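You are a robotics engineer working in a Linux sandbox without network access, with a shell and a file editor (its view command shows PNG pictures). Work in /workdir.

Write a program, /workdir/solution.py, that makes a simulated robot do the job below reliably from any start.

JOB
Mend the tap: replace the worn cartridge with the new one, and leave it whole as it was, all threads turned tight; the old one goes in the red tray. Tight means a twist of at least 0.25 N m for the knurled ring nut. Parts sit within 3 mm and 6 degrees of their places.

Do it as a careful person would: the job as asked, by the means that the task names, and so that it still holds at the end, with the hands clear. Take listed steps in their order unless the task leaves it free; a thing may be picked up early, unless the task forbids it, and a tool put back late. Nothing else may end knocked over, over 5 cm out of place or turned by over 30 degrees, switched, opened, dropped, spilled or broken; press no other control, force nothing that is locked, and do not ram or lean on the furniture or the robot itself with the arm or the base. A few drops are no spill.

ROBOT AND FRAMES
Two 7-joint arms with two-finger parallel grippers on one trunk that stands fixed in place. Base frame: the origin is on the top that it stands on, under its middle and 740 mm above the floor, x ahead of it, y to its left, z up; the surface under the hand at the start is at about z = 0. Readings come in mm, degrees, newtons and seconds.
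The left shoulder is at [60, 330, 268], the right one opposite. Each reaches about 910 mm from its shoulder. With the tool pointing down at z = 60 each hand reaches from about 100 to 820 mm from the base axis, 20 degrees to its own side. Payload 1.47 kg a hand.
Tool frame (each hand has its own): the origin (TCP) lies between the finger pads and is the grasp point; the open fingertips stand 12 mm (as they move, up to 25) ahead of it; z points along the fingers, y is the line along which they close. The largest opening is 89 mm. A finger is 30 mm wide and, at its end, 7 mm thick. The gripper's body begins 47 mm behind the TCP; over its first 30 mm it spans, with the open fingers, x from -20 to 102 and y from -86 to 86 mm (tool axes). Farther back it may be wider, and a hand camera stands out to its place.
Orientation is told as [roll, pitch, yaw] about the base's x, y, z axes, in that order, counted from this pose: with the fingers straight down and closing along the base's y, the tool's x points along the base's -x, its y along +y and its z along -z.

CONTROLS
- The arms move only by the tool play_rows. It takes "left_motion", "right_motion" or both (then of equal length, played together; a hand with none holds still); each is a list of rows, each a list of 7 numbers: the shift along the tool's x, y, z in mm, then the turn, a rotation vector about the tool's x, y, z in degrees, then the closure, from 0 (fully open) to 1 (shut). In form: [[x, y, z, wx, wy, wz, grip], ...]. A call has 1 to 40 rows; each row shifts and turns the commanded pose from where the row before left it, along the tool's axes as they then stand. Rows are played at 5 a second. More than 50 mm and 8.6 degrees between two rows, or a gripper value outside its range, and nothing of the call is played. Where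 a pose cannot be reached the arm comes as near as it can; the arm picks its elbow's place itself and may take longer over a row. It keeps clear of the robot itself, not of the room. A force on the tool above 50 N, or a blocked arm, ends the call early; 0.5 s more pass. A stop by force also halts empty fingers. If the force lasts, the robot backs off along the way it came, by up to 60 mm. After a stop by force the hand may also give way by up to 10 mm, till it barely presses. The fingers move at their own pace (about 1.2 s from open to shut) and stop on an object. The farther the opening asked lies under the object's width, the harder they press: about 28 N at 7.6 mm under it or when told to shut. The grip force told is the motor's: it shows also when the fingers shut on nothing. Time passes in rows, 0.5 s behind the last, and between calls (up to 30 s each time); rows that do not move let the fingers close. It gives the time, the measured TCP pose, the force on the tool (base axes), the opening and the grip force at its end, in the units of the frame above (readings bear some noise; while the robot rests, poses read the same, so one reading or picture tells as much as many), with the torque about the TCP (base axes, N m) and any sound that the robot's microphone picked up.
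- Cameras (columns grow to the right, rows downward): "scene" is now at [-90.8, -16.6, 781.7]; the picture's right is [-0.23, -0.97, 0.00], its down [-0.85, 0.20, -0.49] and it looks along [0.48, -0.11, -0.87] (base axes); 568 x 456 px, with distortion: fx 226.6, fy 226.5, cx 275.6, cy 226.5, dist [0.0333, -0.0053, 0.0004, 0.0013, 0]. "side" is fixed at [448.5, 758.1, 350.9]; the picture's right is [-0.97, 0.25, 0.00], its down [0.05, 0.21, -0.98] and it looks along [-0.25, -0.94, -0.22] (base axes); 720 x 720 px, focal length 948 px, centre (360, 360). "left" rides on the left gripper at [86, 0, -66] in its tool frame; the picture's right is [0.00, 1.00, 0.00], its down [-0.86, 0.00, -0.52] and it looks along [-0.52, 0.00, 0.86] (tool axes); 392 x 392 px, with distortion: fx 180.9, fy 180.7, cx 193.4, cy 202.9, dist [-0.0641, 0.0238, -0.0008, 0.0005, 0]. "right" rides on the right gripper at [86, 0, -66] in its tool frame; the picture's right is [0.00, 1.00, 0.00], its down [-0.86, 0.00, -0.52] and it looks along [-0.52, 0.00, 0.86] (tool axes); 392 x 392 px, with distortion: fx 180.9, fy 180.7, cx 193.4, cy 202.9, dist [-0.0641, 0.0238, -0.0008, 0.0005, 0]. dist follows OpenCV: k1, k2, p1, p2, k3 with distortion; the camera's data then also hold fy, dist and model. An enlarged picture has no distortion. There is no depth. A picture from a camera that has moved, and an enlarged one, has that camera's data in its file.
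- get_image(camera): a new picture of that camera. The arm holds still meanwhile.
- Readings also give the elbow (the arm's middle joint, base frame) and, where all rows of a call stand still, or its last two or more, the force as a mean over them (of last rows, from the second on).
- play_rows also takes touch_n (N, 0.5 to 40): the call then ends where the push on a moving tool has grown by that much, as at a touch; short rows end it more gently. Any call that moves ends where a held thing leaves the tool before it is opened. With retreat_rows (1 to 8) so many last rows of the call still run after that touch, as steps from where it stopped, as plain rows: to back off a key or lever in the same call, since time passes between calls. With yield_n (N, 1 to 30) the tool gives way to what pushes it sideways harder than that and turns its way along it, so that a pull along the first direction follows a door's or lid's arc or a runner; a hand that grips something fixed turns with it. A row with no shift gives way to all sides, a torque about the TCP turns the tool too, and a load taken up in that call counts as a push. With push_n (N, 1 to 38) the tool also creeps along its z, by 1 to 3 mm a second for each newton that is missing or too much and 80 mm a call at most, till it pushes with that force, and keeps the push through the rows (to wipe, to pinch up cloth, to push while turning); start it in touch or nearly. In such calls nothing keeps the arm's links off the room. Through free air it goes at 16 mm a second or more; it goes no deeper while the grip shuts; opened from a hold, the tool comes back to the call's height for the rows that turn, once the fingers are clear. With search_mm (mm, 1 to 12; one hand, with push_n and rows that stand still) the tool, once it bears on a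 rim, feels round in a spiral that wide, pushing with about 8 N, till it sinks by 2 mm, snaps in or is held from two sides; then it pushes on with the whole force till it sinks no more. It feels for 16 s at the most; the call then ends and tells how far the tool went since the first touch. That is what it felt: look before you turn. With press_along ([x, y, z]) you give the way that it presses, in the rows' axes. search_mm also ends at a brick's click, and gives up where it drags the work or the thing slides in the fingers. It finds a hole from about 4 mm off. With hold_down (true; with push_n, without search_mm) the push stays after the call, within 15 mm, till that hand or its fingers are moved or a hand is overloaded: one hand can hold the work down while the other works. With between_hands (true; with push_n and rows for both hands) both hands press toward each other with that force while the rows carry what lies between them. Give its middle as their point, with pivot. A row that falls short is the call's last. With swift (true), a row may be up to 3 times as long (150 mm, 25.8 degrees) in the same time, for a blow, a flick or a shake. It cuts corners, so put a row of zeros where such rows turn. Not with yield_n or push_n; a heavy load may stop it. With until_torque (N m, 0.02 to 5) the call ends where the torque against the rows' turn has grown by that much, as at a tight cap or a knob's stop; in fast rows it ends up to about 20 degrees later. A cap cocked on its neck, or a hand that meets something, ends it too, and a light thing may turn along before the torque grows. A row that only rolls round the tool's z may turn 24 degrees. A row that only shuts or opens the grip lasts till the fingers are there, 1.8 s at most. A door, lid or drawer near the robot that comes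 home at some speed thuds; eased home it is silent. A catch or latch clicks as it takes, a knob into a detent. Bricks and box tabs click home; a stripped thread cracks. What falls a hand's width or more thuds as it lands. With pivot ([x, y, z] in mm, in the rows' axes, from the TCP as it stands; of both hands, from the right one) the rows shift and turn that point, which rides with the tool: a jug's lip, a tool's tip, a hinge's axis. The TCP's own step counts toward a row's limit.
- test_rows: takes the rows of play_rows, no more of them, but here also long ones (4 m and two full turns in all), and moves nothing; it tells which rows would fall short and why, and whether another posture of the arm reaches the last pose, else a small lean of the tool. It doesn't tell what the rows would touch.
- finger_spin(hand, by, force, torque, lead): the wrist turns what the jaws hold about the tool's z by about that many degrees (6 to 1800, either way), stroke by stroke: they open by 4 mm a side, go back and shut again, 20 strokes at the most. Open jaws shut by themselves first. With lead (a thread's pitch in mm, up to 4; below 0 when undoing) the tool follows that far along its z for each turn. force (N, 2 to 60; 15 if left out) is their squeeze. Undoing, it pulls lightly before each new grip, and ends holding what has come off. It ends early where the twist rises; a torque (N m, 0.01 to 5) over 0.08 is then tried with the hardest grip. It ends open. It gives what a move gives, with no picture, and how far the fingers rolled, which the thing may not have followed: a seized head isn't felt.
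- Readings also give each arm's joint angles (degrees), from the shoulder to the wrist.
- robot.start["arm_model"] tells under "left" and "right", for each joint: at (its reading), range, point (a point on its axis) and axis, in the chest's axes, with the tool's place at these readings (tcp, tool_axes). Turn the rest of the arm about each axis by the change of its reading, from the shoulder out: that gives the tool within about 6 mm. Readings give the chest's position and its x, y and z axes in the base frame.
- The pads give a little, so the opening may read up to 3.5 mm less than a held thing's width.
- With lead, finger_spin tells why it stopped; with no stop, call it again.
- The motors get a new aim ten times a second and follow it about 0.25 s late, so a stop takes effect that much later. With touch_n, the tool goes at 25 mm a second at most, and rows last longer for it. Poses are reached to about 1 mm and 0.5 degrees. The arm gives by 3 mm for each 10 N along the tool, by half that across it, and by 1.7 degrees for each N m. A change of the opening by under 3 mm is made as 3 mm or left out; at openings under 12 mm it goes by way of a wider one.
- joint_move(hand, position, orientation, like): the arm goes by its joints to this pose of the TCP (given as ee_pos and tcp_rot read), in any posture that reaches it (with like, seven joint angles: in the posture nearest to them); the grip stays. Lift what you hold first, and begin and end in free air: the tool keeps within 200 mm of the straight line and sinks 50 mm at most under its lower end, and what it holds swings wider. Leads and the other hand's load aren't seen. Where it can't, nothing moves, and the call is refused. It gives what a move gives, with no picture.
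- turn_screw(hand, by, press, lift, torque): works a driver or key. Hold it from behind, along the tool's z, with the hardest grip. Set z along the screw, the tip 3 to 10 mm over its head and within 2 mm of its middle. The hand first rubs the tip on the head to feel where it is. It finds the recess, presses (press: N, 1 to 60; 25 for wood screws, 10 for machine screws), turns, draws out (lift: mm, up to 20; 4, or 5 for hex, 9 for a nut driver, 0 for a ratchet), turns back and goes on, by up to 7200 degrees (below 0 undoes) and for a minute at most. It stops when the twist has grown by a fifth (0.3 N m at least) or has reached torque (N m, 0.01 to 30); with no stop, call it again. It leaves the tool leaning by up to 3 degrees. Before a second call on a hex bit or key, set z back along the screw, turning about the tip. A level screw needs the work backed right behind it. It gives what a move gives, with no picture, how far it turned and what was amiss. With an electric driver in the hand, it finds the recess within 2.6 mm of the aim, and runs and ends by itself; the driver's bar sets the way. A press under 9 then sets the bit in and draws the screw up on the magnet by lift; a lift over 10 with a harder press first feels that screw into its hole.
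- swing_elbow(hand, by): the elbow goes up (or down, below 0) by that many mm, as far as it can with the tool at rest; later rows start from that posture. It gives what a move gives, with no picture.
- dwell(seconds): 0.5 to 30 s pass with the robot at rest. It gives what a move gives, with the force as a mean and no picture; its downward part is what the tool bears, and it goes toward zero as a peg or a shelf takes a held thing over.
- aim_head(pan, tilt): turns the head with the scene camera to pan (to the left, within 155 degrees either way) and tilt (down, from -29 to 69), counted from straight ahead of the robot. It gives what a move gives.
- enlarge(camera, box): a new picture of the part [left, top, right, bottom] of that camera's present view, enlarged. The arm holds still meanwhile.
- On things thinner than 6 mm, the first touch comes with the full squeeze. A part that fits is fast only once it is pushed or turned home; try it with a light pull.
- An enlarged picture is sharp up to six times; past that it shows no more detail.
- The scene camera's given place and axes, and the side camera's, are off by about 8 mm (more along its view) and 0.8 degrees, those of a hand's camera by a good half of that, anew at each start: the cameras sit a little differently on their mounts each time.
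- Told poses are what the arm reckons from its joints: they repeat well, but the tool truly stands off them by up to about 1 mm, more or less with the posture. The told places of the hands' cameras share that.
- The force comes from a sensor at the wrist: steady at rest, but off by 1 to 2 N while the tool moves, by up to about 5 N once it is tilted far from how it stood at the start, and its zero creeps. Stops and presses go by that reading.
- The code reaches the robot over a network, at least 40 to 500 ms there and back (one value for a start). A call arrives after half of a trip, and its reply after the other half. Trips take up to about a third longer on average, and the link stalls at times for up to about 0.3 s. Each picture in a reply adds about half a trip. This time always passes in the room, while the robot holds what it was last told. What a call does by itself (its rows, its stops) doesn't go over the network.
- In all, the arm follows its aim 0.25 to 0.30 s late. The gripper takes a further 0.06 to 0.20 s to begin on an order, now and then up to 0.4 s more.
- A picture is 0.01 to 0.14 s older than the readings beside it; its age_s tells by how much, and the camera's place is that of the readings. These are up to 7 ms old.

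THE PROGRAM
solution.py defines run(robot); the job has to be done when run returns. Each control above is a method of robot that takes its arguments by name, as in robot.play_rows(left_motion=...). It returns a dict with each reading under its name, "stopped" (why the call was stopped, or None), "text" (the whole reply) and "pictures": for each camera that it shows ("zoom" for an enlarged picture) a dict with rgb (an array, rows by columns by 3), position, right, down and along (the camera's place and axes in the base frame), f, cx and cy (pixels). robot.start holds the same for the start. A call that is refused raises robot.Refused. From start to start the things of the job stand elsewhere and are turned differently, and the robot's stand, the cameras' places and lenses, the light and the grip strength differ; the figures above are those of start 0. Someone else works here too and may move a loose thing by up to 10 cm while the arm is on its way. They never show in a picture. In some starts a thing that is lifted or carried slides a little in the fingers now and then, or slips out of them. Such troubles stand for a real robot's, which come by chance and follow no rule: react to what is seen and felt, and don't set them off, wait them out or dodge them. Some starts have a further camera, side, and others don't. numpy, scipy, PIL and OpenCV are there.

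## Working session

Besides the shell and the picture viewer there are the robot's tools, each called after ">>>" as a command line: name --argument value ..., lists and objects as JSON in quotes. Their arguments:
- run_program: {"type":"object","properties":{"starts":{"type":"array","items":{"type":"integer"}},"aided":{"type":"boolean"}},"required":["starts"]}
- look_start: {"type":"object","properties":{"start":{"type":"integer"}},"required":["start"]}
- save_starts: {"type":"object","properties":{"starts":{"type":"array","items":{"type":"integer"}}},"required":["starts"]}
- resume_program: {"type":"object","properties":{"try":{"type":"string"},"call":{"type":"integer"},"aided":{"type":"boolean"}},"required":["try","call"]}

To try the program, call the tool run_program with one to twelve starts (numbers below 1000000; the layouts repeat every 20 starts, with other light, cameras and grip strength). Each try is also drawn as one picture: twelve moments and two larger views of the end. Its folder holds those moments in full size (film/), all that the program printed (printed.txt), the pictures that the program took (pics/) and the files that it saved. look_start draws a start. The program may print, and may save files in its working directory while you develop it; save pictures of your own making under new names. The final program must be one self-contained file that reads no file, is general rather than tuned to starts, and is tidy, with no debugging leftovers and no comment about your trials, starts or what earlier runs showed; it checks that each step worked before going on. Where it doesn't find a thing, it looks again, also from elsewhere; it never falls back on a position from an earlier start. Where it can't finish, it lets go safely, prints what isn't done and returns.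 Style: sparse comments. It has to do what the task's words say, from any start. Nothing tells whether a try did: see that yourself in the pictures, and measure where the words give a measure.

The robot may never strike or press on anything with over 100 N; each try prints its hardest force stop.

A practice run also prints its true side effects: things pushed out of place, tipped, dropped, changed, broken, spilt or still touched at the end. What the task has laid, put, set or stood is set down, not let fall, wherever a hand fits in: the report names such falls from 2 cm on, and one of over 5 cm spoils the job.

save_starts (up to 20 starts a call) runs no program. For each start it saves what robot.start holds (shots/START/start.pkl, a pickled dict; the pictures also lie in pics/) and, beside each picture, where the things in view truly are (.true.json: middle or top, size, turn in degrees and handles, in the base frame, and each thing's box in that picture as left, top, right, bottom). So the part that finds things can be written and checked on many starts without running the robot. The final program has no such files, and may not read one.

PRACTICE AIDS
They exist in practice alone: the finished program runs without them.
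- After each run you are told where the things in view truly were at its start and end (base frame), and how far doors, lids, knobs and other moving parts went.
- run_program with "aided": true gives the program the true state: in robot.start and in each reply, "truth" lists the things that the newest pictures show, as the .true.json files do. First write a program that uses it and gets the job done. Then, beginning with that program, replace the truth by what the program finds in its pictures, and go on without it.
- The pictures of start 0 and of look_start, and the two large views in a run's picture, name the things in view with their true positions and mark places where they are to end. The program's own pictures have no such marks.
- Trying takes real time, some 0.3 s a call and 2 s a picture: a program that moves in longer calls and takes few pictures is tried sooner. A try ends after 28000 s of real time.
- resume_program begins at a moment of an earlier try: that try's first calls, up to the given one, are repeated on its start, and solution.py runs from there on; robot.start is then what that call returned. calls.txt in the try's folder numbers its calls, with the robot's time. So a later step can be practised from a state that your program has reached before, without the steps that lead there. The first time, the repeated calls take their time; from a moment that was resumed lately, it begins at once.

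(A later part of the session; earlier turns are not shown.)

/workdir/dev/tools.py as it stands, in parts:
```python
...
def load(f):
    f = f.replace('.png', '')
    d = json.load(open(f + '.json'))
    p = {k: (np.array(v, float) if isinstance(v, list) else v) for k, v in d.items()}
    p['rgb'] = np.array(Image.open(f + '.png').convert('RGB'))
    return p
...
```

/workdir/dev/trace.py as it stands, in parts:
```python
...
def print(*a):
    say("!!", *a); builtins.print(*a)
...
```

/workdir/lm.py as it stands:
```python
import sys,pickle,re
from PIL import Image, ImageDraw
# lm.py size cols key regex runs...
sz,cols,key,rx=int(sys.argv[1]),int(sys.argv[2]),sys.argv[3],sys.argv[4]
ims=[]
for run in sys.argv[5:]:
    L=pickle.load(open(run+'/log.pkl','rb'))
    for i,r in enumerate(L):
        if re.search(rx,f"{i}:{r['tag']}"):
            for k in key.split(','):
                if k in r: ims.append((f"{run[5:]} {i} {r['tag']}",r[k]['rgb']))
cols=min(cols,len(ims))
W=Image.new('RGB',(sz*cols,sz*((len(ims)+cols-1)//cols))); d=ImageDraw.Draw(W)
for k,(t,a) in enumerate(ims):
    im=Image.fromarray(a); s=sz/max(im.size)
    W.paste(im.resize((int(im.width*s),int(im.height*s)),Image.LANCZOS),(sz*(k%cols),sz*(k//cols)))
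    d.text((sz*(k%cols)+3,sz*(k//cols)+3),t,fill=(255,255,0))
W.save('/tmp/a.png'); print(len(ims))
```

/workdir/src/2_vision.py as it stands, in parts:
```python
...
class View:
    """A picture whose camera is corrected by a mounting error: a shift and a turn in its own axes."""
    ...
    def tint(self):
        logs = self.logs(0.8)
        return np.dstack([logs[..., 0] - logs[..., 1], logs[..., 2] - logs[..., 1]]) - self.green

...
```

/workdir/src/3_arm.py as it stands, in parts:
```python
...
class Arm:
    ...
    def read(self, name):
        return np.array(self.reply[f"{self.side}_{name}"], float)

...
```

>>> run_program --starts '[0,1,2,3,4,5,6,7,8,9]' --aided true

```text
start 0: the program ran to its end; ended at 432 s after 512 calls; force stops 0; side effects: none; picture: runs/020_start0/film.png
truly, at the start (base frame, mm): new cartridge middle [206.0, 86.0, 39.0], turned -69.0 degrees; chrome dome middle [320.0, 50.0, 122.0], turned -90.0 degrees; mixer lever middle [286.0, 50.0, 158.0], turned -90.0 degrees; worn cartridge middle [318.0, 50.0, 121.0], turned -90.0 degrees; scrap top [225.0, -128.0, 4.0], turned 38.0 degrees; leaflet middle [570.0, 41.0, 133.0], turned -90.0 degrees; red tray middle [225.0, -128.0, 13.0], turned 38.0 degrees
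truly, at the end (base frame, mm): new cartridge middle [190.0, 124.0, 39.0], turned -42.0 degrees; knurled ring nut middle [391.0, 173.0, 9.0], turned -7.0 degrees; chrome dome middle [390.0, -99.0, 17.0], turned -97.0 degrees; mixer lever middle [263.0, 215.0, 14.0], turned -119.0 degrees; worn cartridge middle [225.0, -131.0, 43.0], turned -115.0 degrees; scrap top [225.0, -128.0, 4.0], turned 38.0 degrees; leaflet middle [570.0, 41.0, 133.0], turned -90.0 degrees; red tray middle [225.0, -128.0, 13.0], turned 38.0 degrees
new cartridge: it has to be gripped anew to turn its lug
Stopped: the new cartridge was not found. Not done: fit the new cartridge, tighten the ring nut, snap the dome on, snap the lever on.

start 1: the program ran to its end; ended at 49 s after 32 calls; force stops 0; side effects: none; picture: runs/020_start1/film.png
truly, at the start (base frame, mm): new cartridge middle [393.0, 35.0, 39.0], turned 47.0 degrees; chrome dome middle [220.0, 150.0, 122.0], turned -90.0 degrees; mixer lever middle [186.0, 150.0, 158.0], turned -90.0 degrees; worn cartridge middle [218.0, 150.0, 121.0], turned -90.0 degrees; scrap top [271.0, -191.0, 4.0], turned -107.0 degrees; leaflet middle [462.0, 320.0, 133.0], turned -106.0 degrees; red tray middle [271.0, -191.0, 13.0], turned -107.0 degrees
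truly, at the end (base frame, mm): new cartridge middle [393.0, 35.0, 39.0], turned 47.0 degrees; chrome dome middle [220.0, 150.0, 122.0], turned -90.0 degrees; mixer lever middle [186.0, 150.0, 158.0], turned -90.0 degrees; worn cartridge middle [218.0, 150.0, 121.0], turned -90.0 degrees; scrap top [271.0, -191.0, 4.0], turned -107.0 degrees; leaflet middle [462.0, 320.0, 133.0], turned -106.0 degrees; red tray middle [271.0, -191.0, 13.0], turned -107.0 degrees
Stopped: the tap or the tray was not found. Not done: take the lever off, take the dome off, unscrew the ring nut, put the worn cartridge in the tray, fit the new cartridge, tighten the ring nut, snap the dome on, snap the lever on.

start 2: the program ran to its end; ended at 222 s after 192 calls; force stops 0; side effects: none; picture: runs/020_start2/film.png
truly, at the start (base frame, mm): new cartridge middle [202.0, -14.0, 39.0], turned 87.0 degrees; chrome dome middle [170.0, 200.0, 122.0], turned -90.0 degrees; mixer lever middle [136.0, 200.0, 158.0], turned -90.0 degrees; scrap top [173.0, -155.0, 4.0], turned -76.0 degrees; leaflet middle [413.0, 230.0, 133.0], turned -89.0 degrees
truly, at the end (base frame, mm): new cartridge middle [202.0, -14.0, 39.0], turned 87.0 degrees; chrome dome middle [170.0, 200.0, 122.0], turned -90.0 degrees; mixer lever middle [268.0, 125.0, 14.0], turned -111.0 degrees; worn cartridge middle [168.0, 200.0, 121.0], turned -90.0 degrees; scrap top [173.0, -155.0, 4.0], turned -76.0 degrees; leaflet middle [420.0, 230.0, 133.0], turned -87.0 degrees; red tray middle [173.0, -155.0, 13.0], turned -76.0 degrees
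lever: stopped in row 7 (left hand): the held thing left the tool; the commanded pose is now the measured one
lever: the hand has no room
lever: the hand has no room
lever: the hand has no room
lever: it is not where it was
lever: it is not where it was
lever: it is not where it was
lever: the hand has no room
Stopped: the lever could not be handled. Not done: take the lever off, take the dome off, unscrew the ring nut, put the worn cartridge in the tray, fit the new cartridge, tighten the ring nut, snap the dome on, snap the lever on.

start 3: the program ran to its end; ended at 855 s after 456 calls; force stops 0; side effects: none; picture: runs/020_start3/film.png
truly, at the start (base frame, mm): new cartridge middle [249.0, 61.0, 39.0], turned -167.0 degrees; chrome dome middle [170.0, 150.0, 122.0], turned -90.0 degrees; mixer lever middle [136.0, 150.0, 158.0], turned -90.0 degrees; scrap top [257.0, -53.0, 4.0], turned -102.0 degrees; red tray middle [257.0, -53.0, 13.0], turned -102.0 degrees; leaflet middle [445.0, 312.0, 133.0], turned -70.0 degrees
truly, at the end (base frame, mm): new cartridge middle [169.0, 150.0, 121.0], turned -90.0 degrees; knurled ring nut middle [170.0, 150.0, 117.0], turned -38.0 degrees; chrome dome middle [170.0, 150.0, 122.0], turned -91.0 degrees; mixer lever middle [137.0, 151.0, 158.0], turned -91.0 degrees; worn cartridge middle [256.0, -58.0, 43.0], turned -63.0 degrees; scrap top [257.0, -53.0, 4.0], turned -102.0 degrees; red tray middle [257.0, -53.0, 13.0], turned -102.0 degrees; leaflet middle [445.0, 312.0, 133.0], turned -70.0 degrees

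start 4: the program ran to its end; ended at 626 s after 371 calls; force stops 0; side effects: none; picture: runs/020_start4/film.png
truly, at the start (base frame, mm): new cartridge middle [249.0, 113.0, 39.0], turned 60.0 degrees; chrome dome middle [320.0, 50.0, 122.0], turned -90.0 degrees; mixer lever middle [286.0, 50.0, 158.0], turned -90.0 degrees; worn cartridge middle [318.0, 50.0, 121.0], turned -90.0 degrees; scrap top [386.0, -154.0, 4.0], turned -135.0 degrees; red tray middle [386.0, -154.0, 13.0], turned -135.0 degrees; leaflet middle [631.0, 95.0, 133.0], turned -100.0 degrees
truly, at the end (base frame, mm): new cartridge middle [249.0, 113.0, 39.0], turned 60.0 degrees; knurled ring nut middle [233.0, -129.0, 9.0], turned 12.0 degrees; chrome dome middle [440.0, 150.0, 17.0], turned -56.0 degrees; mixer lever middle [335.0, 212.0, 14.0], turned -113.0 degrees; worn cartridge middle [318.0, 50.0, 121.0], turned -90.0 degrees; scrap top [386.0, -154.0, 4.0], turned -135.0 degrees; red tray middle [386.0, -154.0, 13.0], turned -135.0 degrees
ring nut: stopped in row 7 (left hand): the held thing left the tool; the commanded pose is now the measured one
ring nut: it will not stand
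ring nut: stopped in row 1 (left hand): the held thing left the tool; the commanded pose is now the measured one
ring nut: the arm fell short
ring nut: stopped in row 2 (left hand): the arm was blocked; the commanded pose is now the measured one
ring nut: the arm fell short
ring nut: stopped in row 2 (left hand): the arm was blocked; the commanded pose is now the measured one
ring nut: the arm fell short
Stopped: the ring nut could not be handled. Not done: unscrew the ring nut, put the worn cartridge in the tray, fit the new cartridge, tighten the ring nut, snap the dome on, snap the lever on.

start 5: the program ran to its end; ended at 636 s after 419 calls; force stops 0; side effects: none; picture: runs/020_start5/film.png
truly, at the start (base frame, mm): new cartridge middle [218.0, 40.0, 39.0], turned -81.0 degrees; chrome dome middle [170.0, 150.0, 122.0], turned -90.0 degrees; mixer lever middle [136.0, 150.0, 158.0], turned -90.0 degrees; scrap top [188.0, -78.0, 4.0], turned -126.0 degrees; leaflet middle [435.0, 241.0, 133.0], turned -76.0 degrees; red tray middle [188.0, -78.0, 13.0], turned -126.0 degrees; contact glue tube middle [490.0, 660.0, 75.0], turned -99.0 degrees
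truly, at the end (base frame, mm): new cartridge middle [169.0, 150.0, 121.0], turned -91.0 degrees; knurled ring nut middle [170.0, 150.0, 117.0], turned -65.0 degrees; chrome dome middle [170.0, 150.0, 122.0], turned 16.0 degrees; mixer lever middle [137.0, 150.0, 158.0], turned -91.0 degrees; worn cartridge middle [186.0, -78.0, 43.0], turned -101.0 degrees; scrap top [188.0, -78.0, 4.0], turned -126.0 degrees; leaflet middle [435.0, 241.0, 133.0], turned -76.0 degrees; red tray middle [188.0, -78.0, 13.0], turned -126.0 degrees

start 6: the program ran to its end; ended at 686 s after 471 calls; force stops 0; side effects: none; picture: runs/020_start6/film.png
truly, at the start (base frame, mm): new cartridge middle [293.0, -21.0, 39.0], turned -7.0 degrees; chrome dome middle [220.0, 150.0, 122.0], turned -90.0 degrees; mixer lever middle [186.0, 150.0, 158.0], turned -90.0 degrees; scrap top [277.0, -179.0, 4.0], turned -69.0 degrees; leaflet middle [492.0, 273.0, 133.0], turned -74.0 degrees; contact glue tube middle [540.0, 660.0, 75.0], turned -99.0 degrees; red tray middle [277.0, -179.0, 13.0], turned -69.0 degrees
truly, at the end (base frame, mm): new cartridge middle [219.0, 150.0, 121.0], turned -91.0 degrees; knurled ring nut middle [220.0, 150.0, 117.0], turned 112.0 degrees; chrome dome middle [220.0, 150.0, 122.0], turned -61.0 degrees; mixer lever middle [187.0, 151.0, 158.0], turned -91.0 degrees; worn cartridge middle [275.0, -181.0, 43.0], turned -112.0 degrees; scrap top [277.0, -179.0, 4.0], turned -69.0 degrees; leaflet middle [492.0, 273.0, 133.0], turned -74.0 degrees; red tray middle [277.0, -179.0, 13.0], turned -69.0 degrees

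start 7: the program ran to its end; ended at 1245 s after 1706 calls; force stops 5, the hardest at 74 N; side effects: none; picture: runs/020_start7/film.png
truly, at the start (base frame, mm): new cartridge middle [267.0, 181.0, 39.0], turned -100.0 degrees; chrome dome middle [170.0, 150.0, 122.0], turned -90.0 degrees; mixer lever middle [136.0, 150.0, 158.0], turned -90.0 degrees; scrap top [52.0, -175.0, 4.0], turned -61.0 degrees; leaflet middle [504.0, 131.0, 133.0], turned -88.0 degrees
truly, at the end (base frame, mm): new cartridge middle [342.0, 149.0, 39.0], turned 73.0 degrees; knurled ring nut middle [191.0, -26.0, 9.0], turned -140.0 degrees; chrome dome middle [290.0, 250.0, 17.0], turned 11.0 degrees; mixer lever middle [286.0, 56.0, 14.0], turned -172.0 degrees; worn cartridge middle [49.0, -143.0, 43.0], turned -90.0 degrees; scrap top [52.0, -175.0, 4.0], turned -61.0 degrees; leaflet middle [504.0, 131.0, 133.0], turned -88.0 degrees
new cartridge: it has to be gripped anew to turn its lug
new cartridge: stopped in row 7 (left hand): the force on the tool passed its limit at 64 N (the readings are from after the stop); the commanded pose is now the measured one
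new cartridge: stopped in row 9 (left hand): the force on the tool passed its limit at 74 N (the readings are from after the stop); the commanded pose is now the measured one
new cartridge: stopped in row 8 (left hand): the force on the tool passed its limit at 59 N (the readings are from after the stop); the commanded pose is now the measured one
new cartridge: stopped in row 9 (left hand): the force on the tool passed its limit at 59 N (the readings are from after the stop); the commanded pose is now the measured one
new cartridge: stopped in row 8 (left hand): the force on the tool passed its limit at 58 N (the readings are from after the stop); the commanded pose is now the measured one
new cartridge: the arm fell short
new cartridge: the hand has no room
Stopped: the new cartridge could not be handled. Not done: fit the new cartridge, tighten the ring nut, snap the dome on, snap the lever on.

start 8: the program ran to its end; ended at 661 s after 459 calls; force stops 0; side effects: none; picture: runs/020_start8/film.png
truly, at the start (base frame, mm): new cartridge middle [165.0, 116.0, 39.0], turned -72.0 degrees; chrome dome middle [270.0, 250.0, 122.0], turned -90.0 degrees; mixer lever middle [236.0, 250.0, 158.0], turned -90.0 degrees; worn cartridge middle [268.0, 250.0, 121.0], turned -90.0 degrees; scrap top [357.0, 55.0, 4.0], turned -83.0 degrees; leaflet middle [511.0, 395.0, 133.0], turned -87.0 degrees; red tray middle [357.0, 55.0, 13.0], turned -83.0 degrees
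truly, at the end (base frame, mm): new cartridge middle [268.0, 250.0, 121.0], turned -90.0 degrees; knurled ring nut middle [270.0, 250.0, 117.0], turned 113.0 degrees; chrome dome middle [270.0, 250.0, 122.0], turned -82.0 degrees; mixer lever middle [236.0, 250.0, 158.0], turned -91.0 degrees; worn cartridge middle [357.0, 55.0, 43.0], turned -87.0 degrees; scrap top [357.0, 55.0, 4.0], turned -83.0 degrees; leaflet middle [511.0, 395.0, 133.0], turned -87.0 degrees; red tray middle [357.0, 55.0, 13.0], turned -83.0 degrees

start 9: the program ran to its end; ended at 744 s after 478 calls; force stops 0; side effects: none; picture: runs/020_start9/film.png
truly, at the start (base frame, mm): new cartridge middle [257.0, 39.0, 39.0], turned -165.0 degrees; chrome dome middle [320.0, 150.0, 122.0], turned -90.0 degrees; mixer lever middle [286.0, 150.0, 158.0], turned -90.0 degrees; worn cartridge middle [318.0, 150.0, 121.0], turned -90.0 degrees; scrap top [264.0, -150.0, 4.0], turned -85.0 degrees; leaflet middle [561.0, 299.0, 133.0], turned -107.0 degrees; contact glue tube middle [640.0, 660.0, 75.0], turned -99.0 degrees; red tray middle [264.0, -150.0, 13.0], turned -85.0 degrees
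truly, at the end (base frame, mm): new cartridge middle [318.0, 150.0, 121.0], turned -91.0 degrees; knurled ring nut middle [320.0, 150.0, 117.0], turned -131.0 degrees; chrome dome middle [320.0, 150.0, 122.0], turned -90.0 degrees; mixer lever middle [286.0, 151.0, 158.0], turned -91.0 degrees; worn cartridge middle [264.0, -153.0, 43.0], turned -97.0 degrees; scrap top [264.0, -150.0, 4.0], turned -85.0 degrees; leaflet middle [561.0, 299.0, 133.0], turned -107.0 degrees; red tray middle [264.0, -150.0, 13.0], turned -85.0 degrees
ring nut: it is not held as it should be
```

```bash
cd /workdir; echo == 0; grep -n "" runs/020_start0/log.txt | sed -n '/transfer worn/,$p' | cut -c1-260 | head -50; echo == 1; cut -c1-250 runs/020_start1/log.txt; echo == 2; sed -n '/^survey/,$p' runs/020_start2/log.txt | cut -c1-260 | head -50
```

```text
== 0
61:transfer worn cartridge #201 t=285 at [ 226.  -131.8  130.7  109.7   -0.4] F=[-0.3 -0.7  0. ] w=40.0 [34s]
62:      approach new cartridge [161.  148.5 170.  120.    0. ] strain 1 room 97 q [ 60.4 -56.4   0.4 168.7   0.4  67.5   0.5] 
63:      sight new cartridge [0.87] [207.7  86.    0. ] 0.0 err [ 0.3 -0.6  0. ] 159.0deg 
64:    find_lug new cartridge err [ 0.3 -0.6  0. ] -1.0deg 
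65:      approach new cartridge [207.7  86.   67.   95.    0. ] strain -26 room 10 q [ 65.  -28.8  -6.7 161.7  -4.1  47.  -22.9] 
66:      sight new cartridge [0.49] [207.3  86.5   0. ] -160.0 err [-0.1 -0.   0. ] -1.0deg 
67:    grasp new cartridge #217 t=301 at [206.8  86.2  67.2  95.2   0.2] F=[-0.6 -0.2  0.1] w=21.2 
68:      sight new cartridge [0.52] [207.2  86.3  40.7] -160.0 err [-0.2 -0.2  0.7] -1.0deg 
69:      sight new cartridge [0.5] [207.1  87.   40. ] -160.0 err [-0.3  0.5 -0. ] -1.0deg 
70:    inspect new cartridge hold [  0.5  -0.  -67.2] 104.8 err [-0.3  0.5 -0. ] -1.0deg 
71:  mount RAISED Mishap('it has to be gripped anew to turn its lug') #219 t=303 at [207.2  86.8 107.2  95.2   0.2] F=[-0.2 -0.5 -0.1] w=21.2 []
72:!! new cartridge: it has to be gripped anew to turn its lug
73:        approach new cartridge [190.2 124.8  67.2 122.4   0.2] strain -0 room 31 q [ 59.5 -44.5  -1.5 165.6  -1.7  58.6   1.5] 
74:        release new cartridge #228 t=317 at [190.8 124.2  67.1 122.2   0.3] F=[-0.3 -0.3  0.2] w=40.4 
75:        sight new cartridge [0.63] [191.7 124.9   0.1] -133.0 err [ 0.6 -0.2  0.1] -1.0deg 
76:    free_hand  #230 t=318 at [190.4 124.7 127.7 122.2   0.4] F=[-0.1 -0.3  0.3] w=40.4 [16s]
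77:      approach new cartridge [191.3 124.8 200.  122.6   0. ] strain 0 room 102 q [ 58.1 -47.1  -0.6 159.5  -0.5  67.6   0.5] 
78:        approach new cartridge [185.  132.9 200.   32.4   0. ] strain -90 room 98 q [ 75.5 -52.  -15.9 160.6 -13.   70.8 -77.6] 
79:      identify new cartridge at [185.  132.9   0. ] [0.2, 0.18, 0.24, 0.69, 0.69] -> worn cartridge (array([191.3, 124.7,  38.9]), 0, 0) err [-35.  256.4  -4. ] 
80:      approach new cartridge [200.   56.  200.   87.1   0. ] strain -30 room 85 q [ 66.  -31.2  -3.  150.3  -1.6  60.8 -28.8] 
81:      approach new cartridge [300.  128.  200.  139.9   0. ] strain 0 room 65 q [ 45.8 -29.6  -5.7 149.1  -2.7  60.6   2.2] 
82:        approach new cartridge [308.6 125.7 200.   50.6   0. ] strain -90 room 62 q [ 63.2 -29.8 -22.1 147.5 -12.1  61.1 -79.6] 
83:      identify new cartridge at [308.6 125.7   0. ] [0.15, 0.19, 0.19, 0.19, 0.19] -> None None None 
84:      approach new cartridge [280.  228.  200.  155.1   0. ] strain 0 room 131 q [ 32.1 -47.7  -6.8 159.7  -5.   67.9   4.6] 
85:      approach new cartridge [312.  -28.  200.  125.1   0. ] strain 0 room 63 q [ 47.5  -4.2   7.  126.4   0.9  58.   -0.5] 
86:        approach new cartridge [320.  -30.  200.   35.8   0. ] strain -90 room 62 q [ 48.5  -3.3   5.5 125.4   0.5  57.8 -90.2] 
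87:      identify new cartridge at [320. -30.   0.] [0.36, 0.29, 0.31, 0.17, 0.17] -> lever (array([354.6,  -6.3,  13.5]), 180, 90) err [  62.3 -205.1   27. ] 29.4deg 
88:      approach new cartridge [376.  184.  200.  155.2   0. ] strain 0 room 101 q [ 26.8 -22.1  -2.1 143.6  -0.7  58.5   0.4] 
89:        approach new cartridge [389.3 174.1 200.   64.7   0. ] strain -90 room 116 q [ 40.  -19.1 -13.9 140.5  -5.3  58.3 -85.3] 
90:      identify new cartridge at [389.3 174.1   0. ] [0.37, 0.4, 0.88, 0.26, 0.26] -> ring nut (array([391.2, 172.7,   8.9]), 0, 0) err [ 0.2 -0.3  0. ] 
91:      approach new cartridge [ 204.  -128.   200.   107.5    0. ] strain 0 room 118 q [ 53.7   3.8  19.  117.5  -1.1  59.    0.8] 
92:      approach new cartridge [524.  276.  290.  203.4   0. ] strain 30 room 45 q [ 21.5  -2.4 -14.3 109.5  -0.9  72.7  30.8] 
93:      approach new cartridge [ 476. -184.  200.  129.    0.] strain 0 room 40 q [46.9 42.4  7.1 61.  -4.8 77.2  2. ] 
94:   #291 test_rows ['left hand would fall short: row 3, 4, 5, 6, 7 (row 3: the arm is stretched; short by 52.0 mm and 9.0 degrees; no clear posture reaches the last pose from here; it does with the tool turned by [3.0, -30.0, 0.0] degrees about the ba']
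95:   #292 test_rows ['left hand would fall short: row 1, 2, 3, 5, 6, 7, 8 (row 1: the arm is stretched; short by 5.0 mm and 0.0 degrees; no clear posture reaches the last pose from here; it does with the tool turned by [3.0, -30.0, 0.0] degrees about t']
96:   #293 test_rows ['left hand would fall short: row 3, 4, 5, 6, 7, 8 (row 3: the arm is stretched; short by 97.0 mm and 0.0 degrees; no clear posture reaches the last pose from here; it does with the tool turned by [3.0, -30.0, 0.0] degrees about the']
97:   #294 test_rows ['left hand would fall short: row 3, 4, 5, 6, 7 (row 3: the arm is stretched; short by 41.0 mm and 3.0 degrees; no clear posture reaches the last pose from here; it does with the tool turned by [11.0, -28.0, 0.0] degrees about the b']
98:   #295 test_rows ['left hand would fall short: row 1, 2, 4, 5, 6, 7 (row 1: the arm is stretched; short by 5.0 mm and 0.0 degrees; no clear posture reaches the last pose from here; it does with the tool turned by [11.0, -28.0, 0.0] degrees about the']
99:   #296 test_rows ['left hand would fall short: row 3, 4, 5, 6, 7 (row 3: the arm is stretched; short by 98.0 mm and 0.0 degrees; no clear posture reaches the last pose from here; it does with the tool turned by [11.0, -28.0, 0.0] degrees about the b']
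100:   #297 test_rows ['left hand would fall short: row 3, 4, 5, 6, 7 (row 3: the arm is stretched; short by 37.0 mm and 9.0 degrees; no clear posture reaches the last pose from here; it does with the tool turned by [-5.0, -30.0, 0.0] degrees about the b']
101:   #298 test_rows ['left hand would fall short: row 1, 2, 3, 5, 6, 7, 8 (row 1: the arm is stretched; short by 5.0 mm and 0.0 degrees; no clear posture reaches the last pose from here; it does with the tool turned by [-5.0, -30.0, 0.0] degrees about ']
102:   #299 test_rows ['left hand would fall short: row 3, 4, 5, 6, 7, 8 (row 3: the arm is stretched; short by 97.0 mm and 0.0 degrees; no clear posture reaches the last pose from here; it does with the tool turned by [-5.0, -30.0, 0.0] degrees about th']
103:   #300 test_rows ['left hand would fall short: row 3, 4, 5, 6, 7 (row 3: the arm is stretched; short by 41.0 mm and 0.0 degrees; no clear posture reaches the last pose from here; it does with the tool turned by [-5.0, -30.0, 0.0] degrees about the b']
104:   #301 test_rows ['left hand would fall short: row 1, 2, 4, 5, 6, 7 (row 1: the arm is stretched; short by 5.0 mm and 0.0 degrees; no clear posture reaches the last pose from here; it does with the tool turned by [-5.0, -30.0, 0.0] degrees about the']
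105:   #302 test_rows ['left hand would fall short: row 3, 4, 5, 6, 7 (row 3: the arm is stretched; short by 97.0 mm and 0.0 degrees; no clear posture reaches the last pose from here; it does with the tool turned by [-5.0, -30.0, 0.0] degrees about the b']
106:   #303 test_rows ['left hand would fall short: row 3, 4, 5, 6, 7 (row 3: the arm is stretched; short by 41.0 mm and 14.0 degrees; no clear posture reaches the last pose from here; it does with the tool turned by [11.0, -28.0, 0.0] degrees about the ']
107:   #304 test_rows ['left hand would fall short: row 1, 2, 3, 4, 6, 7, 8, 9 (row 1: the arm is stretched; short by 5.0 mm and 0.0 degrees; no clear posture reaches the last pose from here; it does with the tool turned by [11.0, -28.0, 0.0] degrees abo']
108:   #305 test_rows ['left hand would fall short: row 3, 4, 5, 6, 7, 8, 9 (row 3: the arm is stretched; short by 97.0 mm and 0.0 degrees; no clear posture reaches the last pose from here; it does with the tool turned by [11.0, -28.0, 0.0] degrees about']
109:   #306 test_rows ['left hand would fall short: row 3, 4, 5, 6, 7 (row 3: the arm is stretched; short by 52.0 mm and 5.0 degrees; no clear posture reaches the last pose from here; it does with the tool turned by [3.0, -30.0, 0.0] degrees about the ba']
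110:   #307 test_rows ['left hand would fall short: row 1, 2, 4, 5, 6, 7 (row 1: the arm is stretched; short by 5.0 mm and 0.0 degrees; no clear posture reaches the last pose from here; it does with the tool turned by [3.0, -30.0, 0.0] degrees about the ']
== 1
  lay_out  views 3 tap (array([224., 144.,   0.]), 180) [ 4. -6.] tray None None leaflet [376. 350.   0.] [6.7 5.2] new None None 
  lay_out  views 4 tap (array([224., 146.,   0.]), 180) [ 4. -4.] tray None None leaflet [376. 350.   0.] [6.7 5.2] new None None 
  lay_out  views 5 tap (array([224., 146.,   0.]), 180) [ 4. -4.] tray None None leaflet [376. 350.   0.] [6.7 5.2] new None None 
  lay_out  views 6 tap (array([224., 148.,   0.]), 180) [ 4. -2.] tray None None leaflet [376. 352.   0.] [6.7 7.2] new None None 
survey RAISED GiveUp('the tap or the tray was not found') #29 t=43 at [399.5 250.3 329.9  59.8   0. ] F=[ 0.  -0.1 -0.2] w=88.9 []
!! Stopped: the tap or the tray was not found. Not done: take the lever off, take the dome off, unscrew the ring nut, put the worn cartridge in the tray, fit the new cartridge, tighten the ring nut, snap the dome on, snap the lever on.
free_hand  #31 t=48 at [399.5 250.3 329.9  59.8   0. ] F=[0.2 0.  0.1] w=88.9 
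== 2
survey  #52 t=60 at [170.1 199.6 250.6 128.3  -0.1] F=[ 0.2  0.2 -0.3] w=88.8 [49s]
      approach lever [170.1 200.2 167.  180.2   0. ] strain 50 room 42 q [ 35.5 -69.3   9.7 162.8   9.   86.5  38.7] 
    grasp lever #60 t=73 at [170.  200.2 167.2 180.2  -0.1] F=[-0.3  3.8  0.8] w=41.5 
   #62 play_rows ['heard: pop']
    bear  to 175.2 dF [ 0.2  0.  -1.4] #62 t=75 at [170.  200.2 171.  180.3   0. ] F=[ 0.   0.1 -1.2] w=41.5 
      sight lever [0.71] [170.1 200.6 175.2] -178.6 err [0.6 0.6 0.2] 1.4deg 
      sight lever [0.7] [169.6 200.6 174.6] -178.5 err [ 0.1  0.6 -0.4] 1.5deg 
    inspect lever hold [  0.3  -0.3 -23.2] 1.2 err [ 0.1  0.6 -0.4] 1.5deg 
   #66 play_rows ['stopped in row 7 (left hand): the held thing left the tool; the commanded pose is now the measured one']
    approach RAISED Mishap('stopped in row 7 (left hand): the held thing left the tool; the commanded pose is now the measured one') #66 t=80 at [215.1 114.9 197.3 162.4  -0.3] F=[-0.2  0.2  0.2] w=10.8 []
!! lever: stopped in row 7 (left hand): the held thing left the tool; the commanded pose is now the measured one
      release lever #68 t=84 at [214.9 115.1 197.5 162.5  -0.2] F=[ 0.1  0.3 -0.1] w=60.5 
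    free_hand  #69 t=85 at [215.1 114.9 205.  162.5  -0.2] F=[-0.1  0.  -0.2] w=60.5 
      approach lever [214.7 115.5 200.  125.8   0. ] strain 0 room 67 q [ 47.9 -41.1   5.8 156.3   4.1  65.1  -3.8] 
        approach lever [214.4 133.7 200.   38.2   0. ] strain -90 room 28 q [ 67.4 -46.2 -13.8 158.4 -10.8  67.5 -79.9] 
      identify lever at [214.4 133.7   3.9] [0.34, 0.16] -> lever (array([201.4, 154.3,  13.5]), 180, -108) err [-97.8  41.3  27. ] -176.6deg 
    search lever {'name': 'mixer lever', 'centre': [268.0, 125.0, 14.0], 'size': [42.0, 109.0, 27.0], 'yaw': -111.0, 'tilt': 0, 'foot_top_z': [0.0, 27.0]} 
        approach RAISED NoRoom('the hand has no room') #78 t=92 at [214.7 133.1 199.1  38.2   0. ] F=[ 0.2 -0.1 -0.3] w=60.5 []
!! lever: the hand has no room
    free_hand  #80 t=97 at [214.5 133.1 205.5  38.2   0. ] F=[ 0.1  0.  -0.3] w=60.5 
        approach lever [170.1 200.2 230.  135.    0. ] strain 5 room 66 q [ 38.7 -69.3   7.5 162.4   7.   86.6  -3.9] 
      left_on_tap lever False [0.19] False {'name': 'mixer lever', 'centre': [268.0, 125.0, 14.0], 'size': [42.0, 109.0, 27.0], 'yaw': -111.0, 'tilt': 0, 'foot_top_z': [0.0, 27.0]} 
      approach lever [201.4 154.3 200.  128.8   0. ] strain 0 room 37 q [ 40.2 -52.9   9.6 161.6   8.1  71.1  -7.9] 
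        approach lever [217.3 140.8 200.   39.7   0. ] strain -90 room 25 q [ 62.3 -47.3 -10.6 159.1  -8.4  68.  -81.9] 
      identify lever at [217.3 140.8   4.5] [0.35, 0.21] -> lever (array([202.8, 147.7,  28.5]), 180, -107) err [-96.5  34.7  42. ] -176.2deg 
    search lever {'name': 'mixer lever', 'centre': [268.0, 125.0, 14.0], 'size': [42.0, 109.0, 27.0], 'yaw': -111.0, 'tilt': 0, 'foot_top_z': [0.0, 27.0]} 
        approach RAISED NoRoom('the hand has no room') #94 t=109 at [216.6 141.  200.4  39.9   0. ] F=[-0.3  0.2 -0.4] w=60.5 []
!! lever: the hand has no room
    free_hand  #96 t=114 at [216.5 141.1 205.4  39.9   0. ] F=[0.  0.2 0.1] w=60.5 
        approach lever [170.1 200.2 230.  135.    0. ] strain 5 room 66 q [ 47.9 -68.3   0.9 162.5   1.1  85.7   3.1] 
      left_on_tap lever False [0.19] False {'name': 'mixer lever', 'centre': [268.0, 125.0, 14.0], 'size': [42.0, 109.0, 27.0], 'yaw': -111.0, 'tilt': 0, 'foot_top_z': [0.0, 27.0]} 
      approach lever [202.8 147.7 200.  128.1   0. ] strain 0 room 41 q [ 51.1 -50.2   0.7 160.9   0.5  69.4  -0.6] 
        approach lever [214.1 139.3 200.   38.9   0. ] strain -90 room 24 q [ 67.2 -47.8 -14.2 158.9 -11.2  68.5 -79.4] 
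      identify lever at [214.1 139.3   4.3] [0.34, 0.19] -> lever (array([202.5, 147.2,  28.5]), 180, -107) err [-96.8  34.2  42. ] -175.8deg 
    search lever {'name': 'mixer lever', 'centre': [268.0, 125.0, 14.0], 'size': [42.0, 109.0, 27.0], 'yaw': -111.0, 'tilt': 0, 'foot_top_z': [0.0, 27.0]} 
        approach RAISED NoRoom('the hand has no room') #112 t=128 at [213.9 138.8 200.8  38.8   0. ] F=[ 0.   0.2 -0.3] w=60.5 []
!! lever: the hand has no room
    free_hand  #114 t=133 at [213.9 139.8 204.3  38.8   0. ] F=[ 0.   0.2 -0.1] w=60.5 
        approach lever [170.1 200.2 230.  135.    0. ] strain 5 room 66 q [ 38.3 -69.2   7.6 162.6   7.   86.3  -4.4] 
      left_on_tap lever False [0.19] False {'name': 'mixer lever', 'centre': [268.0, 125.0, 14.0], 'size': [42.0, 109.0, 27.0], 'yaw': -111.0, 'tilt': 0, 'foot_top_z': [0.0, 27.0]} 
      approach lever [202.5 147.2 200.  127.9   0. ] strain 0 room 41 q [ 40.1 -51.   10.5 160.9   8.5  69.9  -8.4] 
        approach lever [213.9 138.5 200.   38.8   0. ] strain -90 room 25 q [ 62.2 -47.1  -9.9 159.1  -7.7  67.8 -82.6] 
      identify lever at [213.9 138.5   3.9] [0.37, 0.2] -> lever (array([207.5, 146.1,  28.5]), 180, -107) err [-91.7  33.1  42. ] -176.2deg 
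    search lever {'name': 'mixer lever', 'centre': [268.0, 125.0, 14.0], 'size': [42.0, 109.0, 27.0], 'yaw': -111.0, 'tilt': 0, 'foot_top_z': [0.0, 27.0]} 
        approach lever [210.2 145.3  43.  162.8 -20. ] strain 34 room 5 q [ 31.5 -19.6  12.1 157.1  14.1  61.2  16. ] 
        sight lever [0.29] None None  
      grasp RAISED Mishap('it is not where it was') #132 t=153 at [210.7 146.5 102.5 162.7 -19.9] F=[0.1 0.4 0.6] w=60.5 [0.29]
!! lever: it is not where it was
    free_hand  #134 t=157 at [210.5 146.2 204.9 162.8 -19.9] F=[0.1 0.3 0.1] w=60.5 
        approach lever [170.1 200.2 230.  135.    0. ] strain 5 room 66 q [ 41.9 -68.3   5.6 162.4   5.1  86.   -1.4] 
```

```bash
cd /workdir && echo == 7; sed -n '/transfer worn/,$p' runs/020_start7/log.txt | cut -c1-240 | head -45
```

```text
== 7
transfer worn cartridge #215 t=319 at [  49.5 -142.1  131.4  118.7    0.1] F=[ 0.2  0.3 -0.1] w=40.9 [44s]
      approach new cartridge [197.5 211.  170.  150.    0. ] strain 11 room 30 q [ 38.4 -65.4   2.1 171.5   2.2  74.1   8.8] 
      sight new cartridge [0.85] [268.  180.6   0. ] 0.0 err [-0.5 -0.2  0. ] -170.0deg 
    find_lug new cartridge err [-0.5 -0.2  0. ] -1.0deg 
      approach new cartridge [268.  180.6  67.   64.    0. ] strain -80 room 29 q [ 52.7 -38.1 -18.8 166.2 -14.6  51.6 -68.8] 
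      sight new cartridge [0.69] [267.9 180.8   0. ] 169.0 err [-0.6  0.1  0. ] -1.0deg 
    grasp new cartridge #233 t=342 at [268.3 180.6  67.   64.2   0. ] F=[0.1 0.3 0. ] w=21.3 
      sight new cartridge [0.56] [268.  180.3  41. ] 169.0 err [-0.5 -0.4  1. ] -1.0deg 
      sight new cartridge [0.54] [268.8 181.2  40. ] 169.0 err [ 0.3  0.5 -0. ] -1.0deg 
    inspect new cartridge hold [  0.6  -0.2 -67. ] 104.8 err [ 0.3  0.5 -0. ] -1.0deg 
  mount RAISED Mishap('it has to be gripped anew to turn its lug') #235 t=344 at [268.7 180.6 107.   64.2   0. ] F=[ 0.3  0.4 -0.3] w=21.3 []
!! new cartridge: it has to be gripped anew to turn its lug
        approach new cartridge [340.3 150.5  67.1 237.3   0. ] strain 90 room 37 q [ 17.2 -22.6  15.2 150.8   7.6  51.   83.7] 
        release new cartridge #244 t=363 at [340.  150.1  66.9 237.2  -0.1] F=[-0.2  0.4  0.2] w=40.5 
        sight new cartridge [0.68] [339.6 149.6   0. ] -18.0 err [-0.9  0.1  0. ] -1.0deg 
    free_hand  #246 t=364 at [339.4 150.  127.7 237.2  -0.1] F=[0.2 0.6 0.2] w=40.5 [19s]
      approach new cartridge [339.7 149.6 200.  147.2   0. ] strain 0 room 81 q [ 31.7 -25.2   0.8 146.    0.7  59.3  -0.5] 
        approach new cartridge [330.4 155.9 200.   57.2   0. ] strain -90 room 111 q [ 48.8 -28.4 -14.9 147.5  -8.1  60.6 -82.9] 
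      identify new cartridge at [330.4 155.9   0. ] [0.2, 0.19, 0.26, 0.71, 0.71] -> worn cartridge (array([339.8, 149.9,  38.9]), 0, 0) err [289.3 292.9  -4. ] 
      approach new cartridge [268.  104.  200.  132.6   0. ] strain 0 room 84 q [ 38.6 -31.1   8.  150.    4.8  61.   -4.2] 
        approach new cartridge [263.3  88.2 200.   40.1   0. ] strain -90 room 78 q [ 58.1 -29.1  -7.5 148.8  -4.3  60.2 -86. ] 
      identify new cartridge at [263.3  88.2   0. ] [0.26, 0.24, 0.35, 0.16, 0.16] -> ring nut (array([233.1,  99.1,  22.2]), 90, 178) err [ 51.  124.8  22.2] 
      approach new cartridge [268.   52.  200.  126.8   0. ] strain 0 room 113 q [ 42.9 -22.    9.5 143.1   4.2  58.9  -3.5] 
      approach new cartridge [212.  224.  200.  145.1   0. ] strain 0 room 65 q [ 34.8 -64.2   0.4 166.4   0.2  77.9   0.2] 
      approach new cartridge [184.  76. 200. 116.   0.] strain 0 room 67 q [ 51.2 -37.3  11.6 153.7   8.1  63.3  -7.1] 
        approach new cartridge [168.   71.5 200.   22.7   0. ] strain -90 room 55 q [ 73.2 -37.3  -5.4 154.2  -3.7  63.1 -86.6] 
      identify new cartridge at [168.   71.5   0. ] [0.37, 0.29, 0.32, 0.17, 0.17] -> lever (array([134.7,  93. ,  13.5]), 180, -90) err [-155.9   70.2   27. ] -98.1deg 
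      approach new cartridge [200.   -8.  200.  112.5   0. ] strain 0 room 107 q [ 55.  -18.2  11.7 139.8   4.4  58.3  -3.7] 
        approach new cartridge [191.1 -23.4 200.   20.3   0. ] strain -90 room 73 q [ 69.  -15.7   0.6 137.9   0.1  57.9 -90. ] 
      identify new cartridge at [191.1 -23.4   0. ] [0.35, 0.42, 0.92, 0.23, 0.23] -> ring nut (array([190.8, -26. ,   8.9]), 0, 0) err [-0.2  0.   0. ] 
      approach new cartridge [432.  364.  290.  185.2   0. ] strain 0 room 66 q [ 13.4 -21.1 -15.9 126.8  -5.8  73.9   5.4] 
   #298 test_rows ['left hand would fall short: row 5, 6, 7 (row 5: the arm is stretched; short by 59.0 mm and 9.0 degrees; no clear posture reaches the last pose from here; it does with the tool turned by [-9.0, -29.0, 0.0] degrees about t
   #299 test_rows ['left hand would fall short: row 7, 8, 9 (row 7: the arm is stretched; short by 58.0 mm and 0.0 degrees; no clear posture reaches the last pose from here; it does with the tool turned by [-9.0, -29.0, 0.0] degrees about t
   #300 test_rows ['left hand would fall short: row 5, 6, 7, 8, 9 (row 5: the arm is stretched; short by 59.0 mm and 0.0 degrees; no clear posture reaches the last pose from here; it does with the tool turned by [-9.0, -29.0, 0.0] degrees a
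   #301 test_rows ['left hand would fall short: row 5, 6, 7 (row 5: the arm is stretched; short by 58.0 mm and 4.0 degrees; no clear posture reaches the last pose from here; it does with the tool turned by [6.0, -29.0, 0.0] degrees about th
   #302 test_rows ['left hand would fall short: row 6, 7, 8 (row 6: the arm is stretched; short by 59.0 mm and 0.0 degrees; no clear posture reaches the last pose from here; it does with the tool turned by [6.0, -29.0, 0.0] degrees about th
   #303 test_rows ['left hand would fall short: row 5, 6, 7, 8 (row 5: the arm is stretched; short by 59.0 mm and 0.0 degrees; no clear posture reaches the last pose from here; it does with the tool turned by [6.0, -29.0, 0.0] degrees about
   #304 test_rows ['left hand would fall short: row 5, 6, 7 (row 5: the arm is stretched; short by 59.0 mm and 12.0 degrees; no clear posture reaches the last pose from here; it does with the tool turned by [-1.0, -30.0, 0.0] degrees about 
   #305 test_rows ['left hand would fall short: row 8, 9, 10 (row 8: the arm is stretched; short by 59.0 mm and 0.0 degrees; no clear posture reaches the last pose from here; it does with the tool turned by [-1.0, -30.0, 0.0] degrees about 
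   #306 test_rows ['left hand would fall short: row 5, 6, 7, 8, 9, 10 (row 5: the arm is stretched; short by 59.0 mm and 0.0 degrees; no clear posture reaches the last pose from here; it does with the tool turned by [-1.0, -30.0, 0.0] degre
   #307 test_rows ['left hand would fall short: row 5, 6, 7 (row 5: the arm is stretched; short by 59.0 mm and 16.0 degrees; no clear posture reaches the last pose from here; it does with the tool turned by [-16.0, -25.0, 0.0] degrees about
   #308 test_rows ['left hand would fall short: row 8, 9, 10 (row 8: the arm is stretched; short by 59.0 mm and 0.0 degrees; no clear posture reaches the last pose from here; it does with the tool turned by [-16.0, -25.0, 0.0] degrees about
   #309 test_rows ['left hand would fall short: row 5, 6, 7, 8, 9, 10 (row 5: the arm is stretched; short by 59.0 mm and 0.0 degrees; no clear posture reaches the last pose from here; it does with the tool turned by [-16.0, -25.0, 0.0] degr
   #310 test_rows ['left hand would fall short: row 5, 6, 7 (row 5: the arm is stretched; short by 59.0 mm and 1.0 degrees; no clear posture reaches the last pose from here; it does with the tool turned by [-1.0, -30.0, 0.0] degrees about t
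   #311 test_rows ['left hand would fall short: row 6, 7, 8 (row 6: the arm is stretched; short by 59.0 mm and 0.0 degrees; no clear posture reaches the last pose from here; it does with the tool turned by [-1.0, -30.0, 0.0] degrees about t
```

```bash
cd /workdir && python3 lm.py 392 3 pic '.' runs/020_start1 && python3 - <<'E'
exec(open('/workdir/dev/off.py').read())
for r in (1,0,2,3,4,5,6,7,8,9):
    L=pickle.load(open(f'/workdir/runs/020_start{r}/log.pkl','rb'))
    print(r, np.round(L[1]['green'],2)*100, [np.round(100*np.median(View(l['pic'],np.zeros(6),0).tint()[:220],(0,1))) for l in L[:3]], L[0]['pic']['rgb'][:220].mean().round())
E
```

```text
6
1 [-20. -17.] [array([-20., -17.], dtype=float32), array([-21., -17.], dtype=float32), array([-22., -19.], dtype=float32)] 119.0
0 [-16. -17.] [array([-16., -17.], dtype=float32), array([-17., -18.], dtype=float32), array([-17., -19.], dtype=float32)] 126.0
2 [-19.  -8.] [array([-19.,  -8.], dtype=float32), array([-20.,  -8.], dtype=float32), array([-20., -10.], dtype=float32)] 114.0
3 [-16. -12.] [array([-16., -12.], dtype=float32), array([-16., -13.], dtype=float32), array([-18., -14.], dtype=float32)] 123.0
4 [-17. -15.] [array([-17., -15.], dtype=float32), array([-17., -16.], dtype=float32), array([-17., -16.], dtype=float32)] 115.0
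5 [-15. -18.] [array([-15., -18.], dtype=float32), array([-16., -18.], dtype=float32), array([-17., -20.], dtype=float32)] 120.0
6 [-21. -10.] [array([-21., -10.], dtype=float32), array([-21., -11.], dtype=float32), array([-22., -12.], dtype=float32)] 97.0
7 [-16. -16.] [array([-16., -16.], dtype=float32), array([-16., -17.], dtype=float32), array([-17., -18.], dtype=float32)] 110.0
8 [-15. -16.] [array([-15., -16.], dtype=float32), array([-16., -16.], dtype=float32), array([-16., -17.], dtype=float32)] 95.0
9 [-15. -14.] [array([-15., -14.], dtype=float32), array([-16., -15.], dtype=float32), array([-17., -16.], dtype=float32)] 122.0
```

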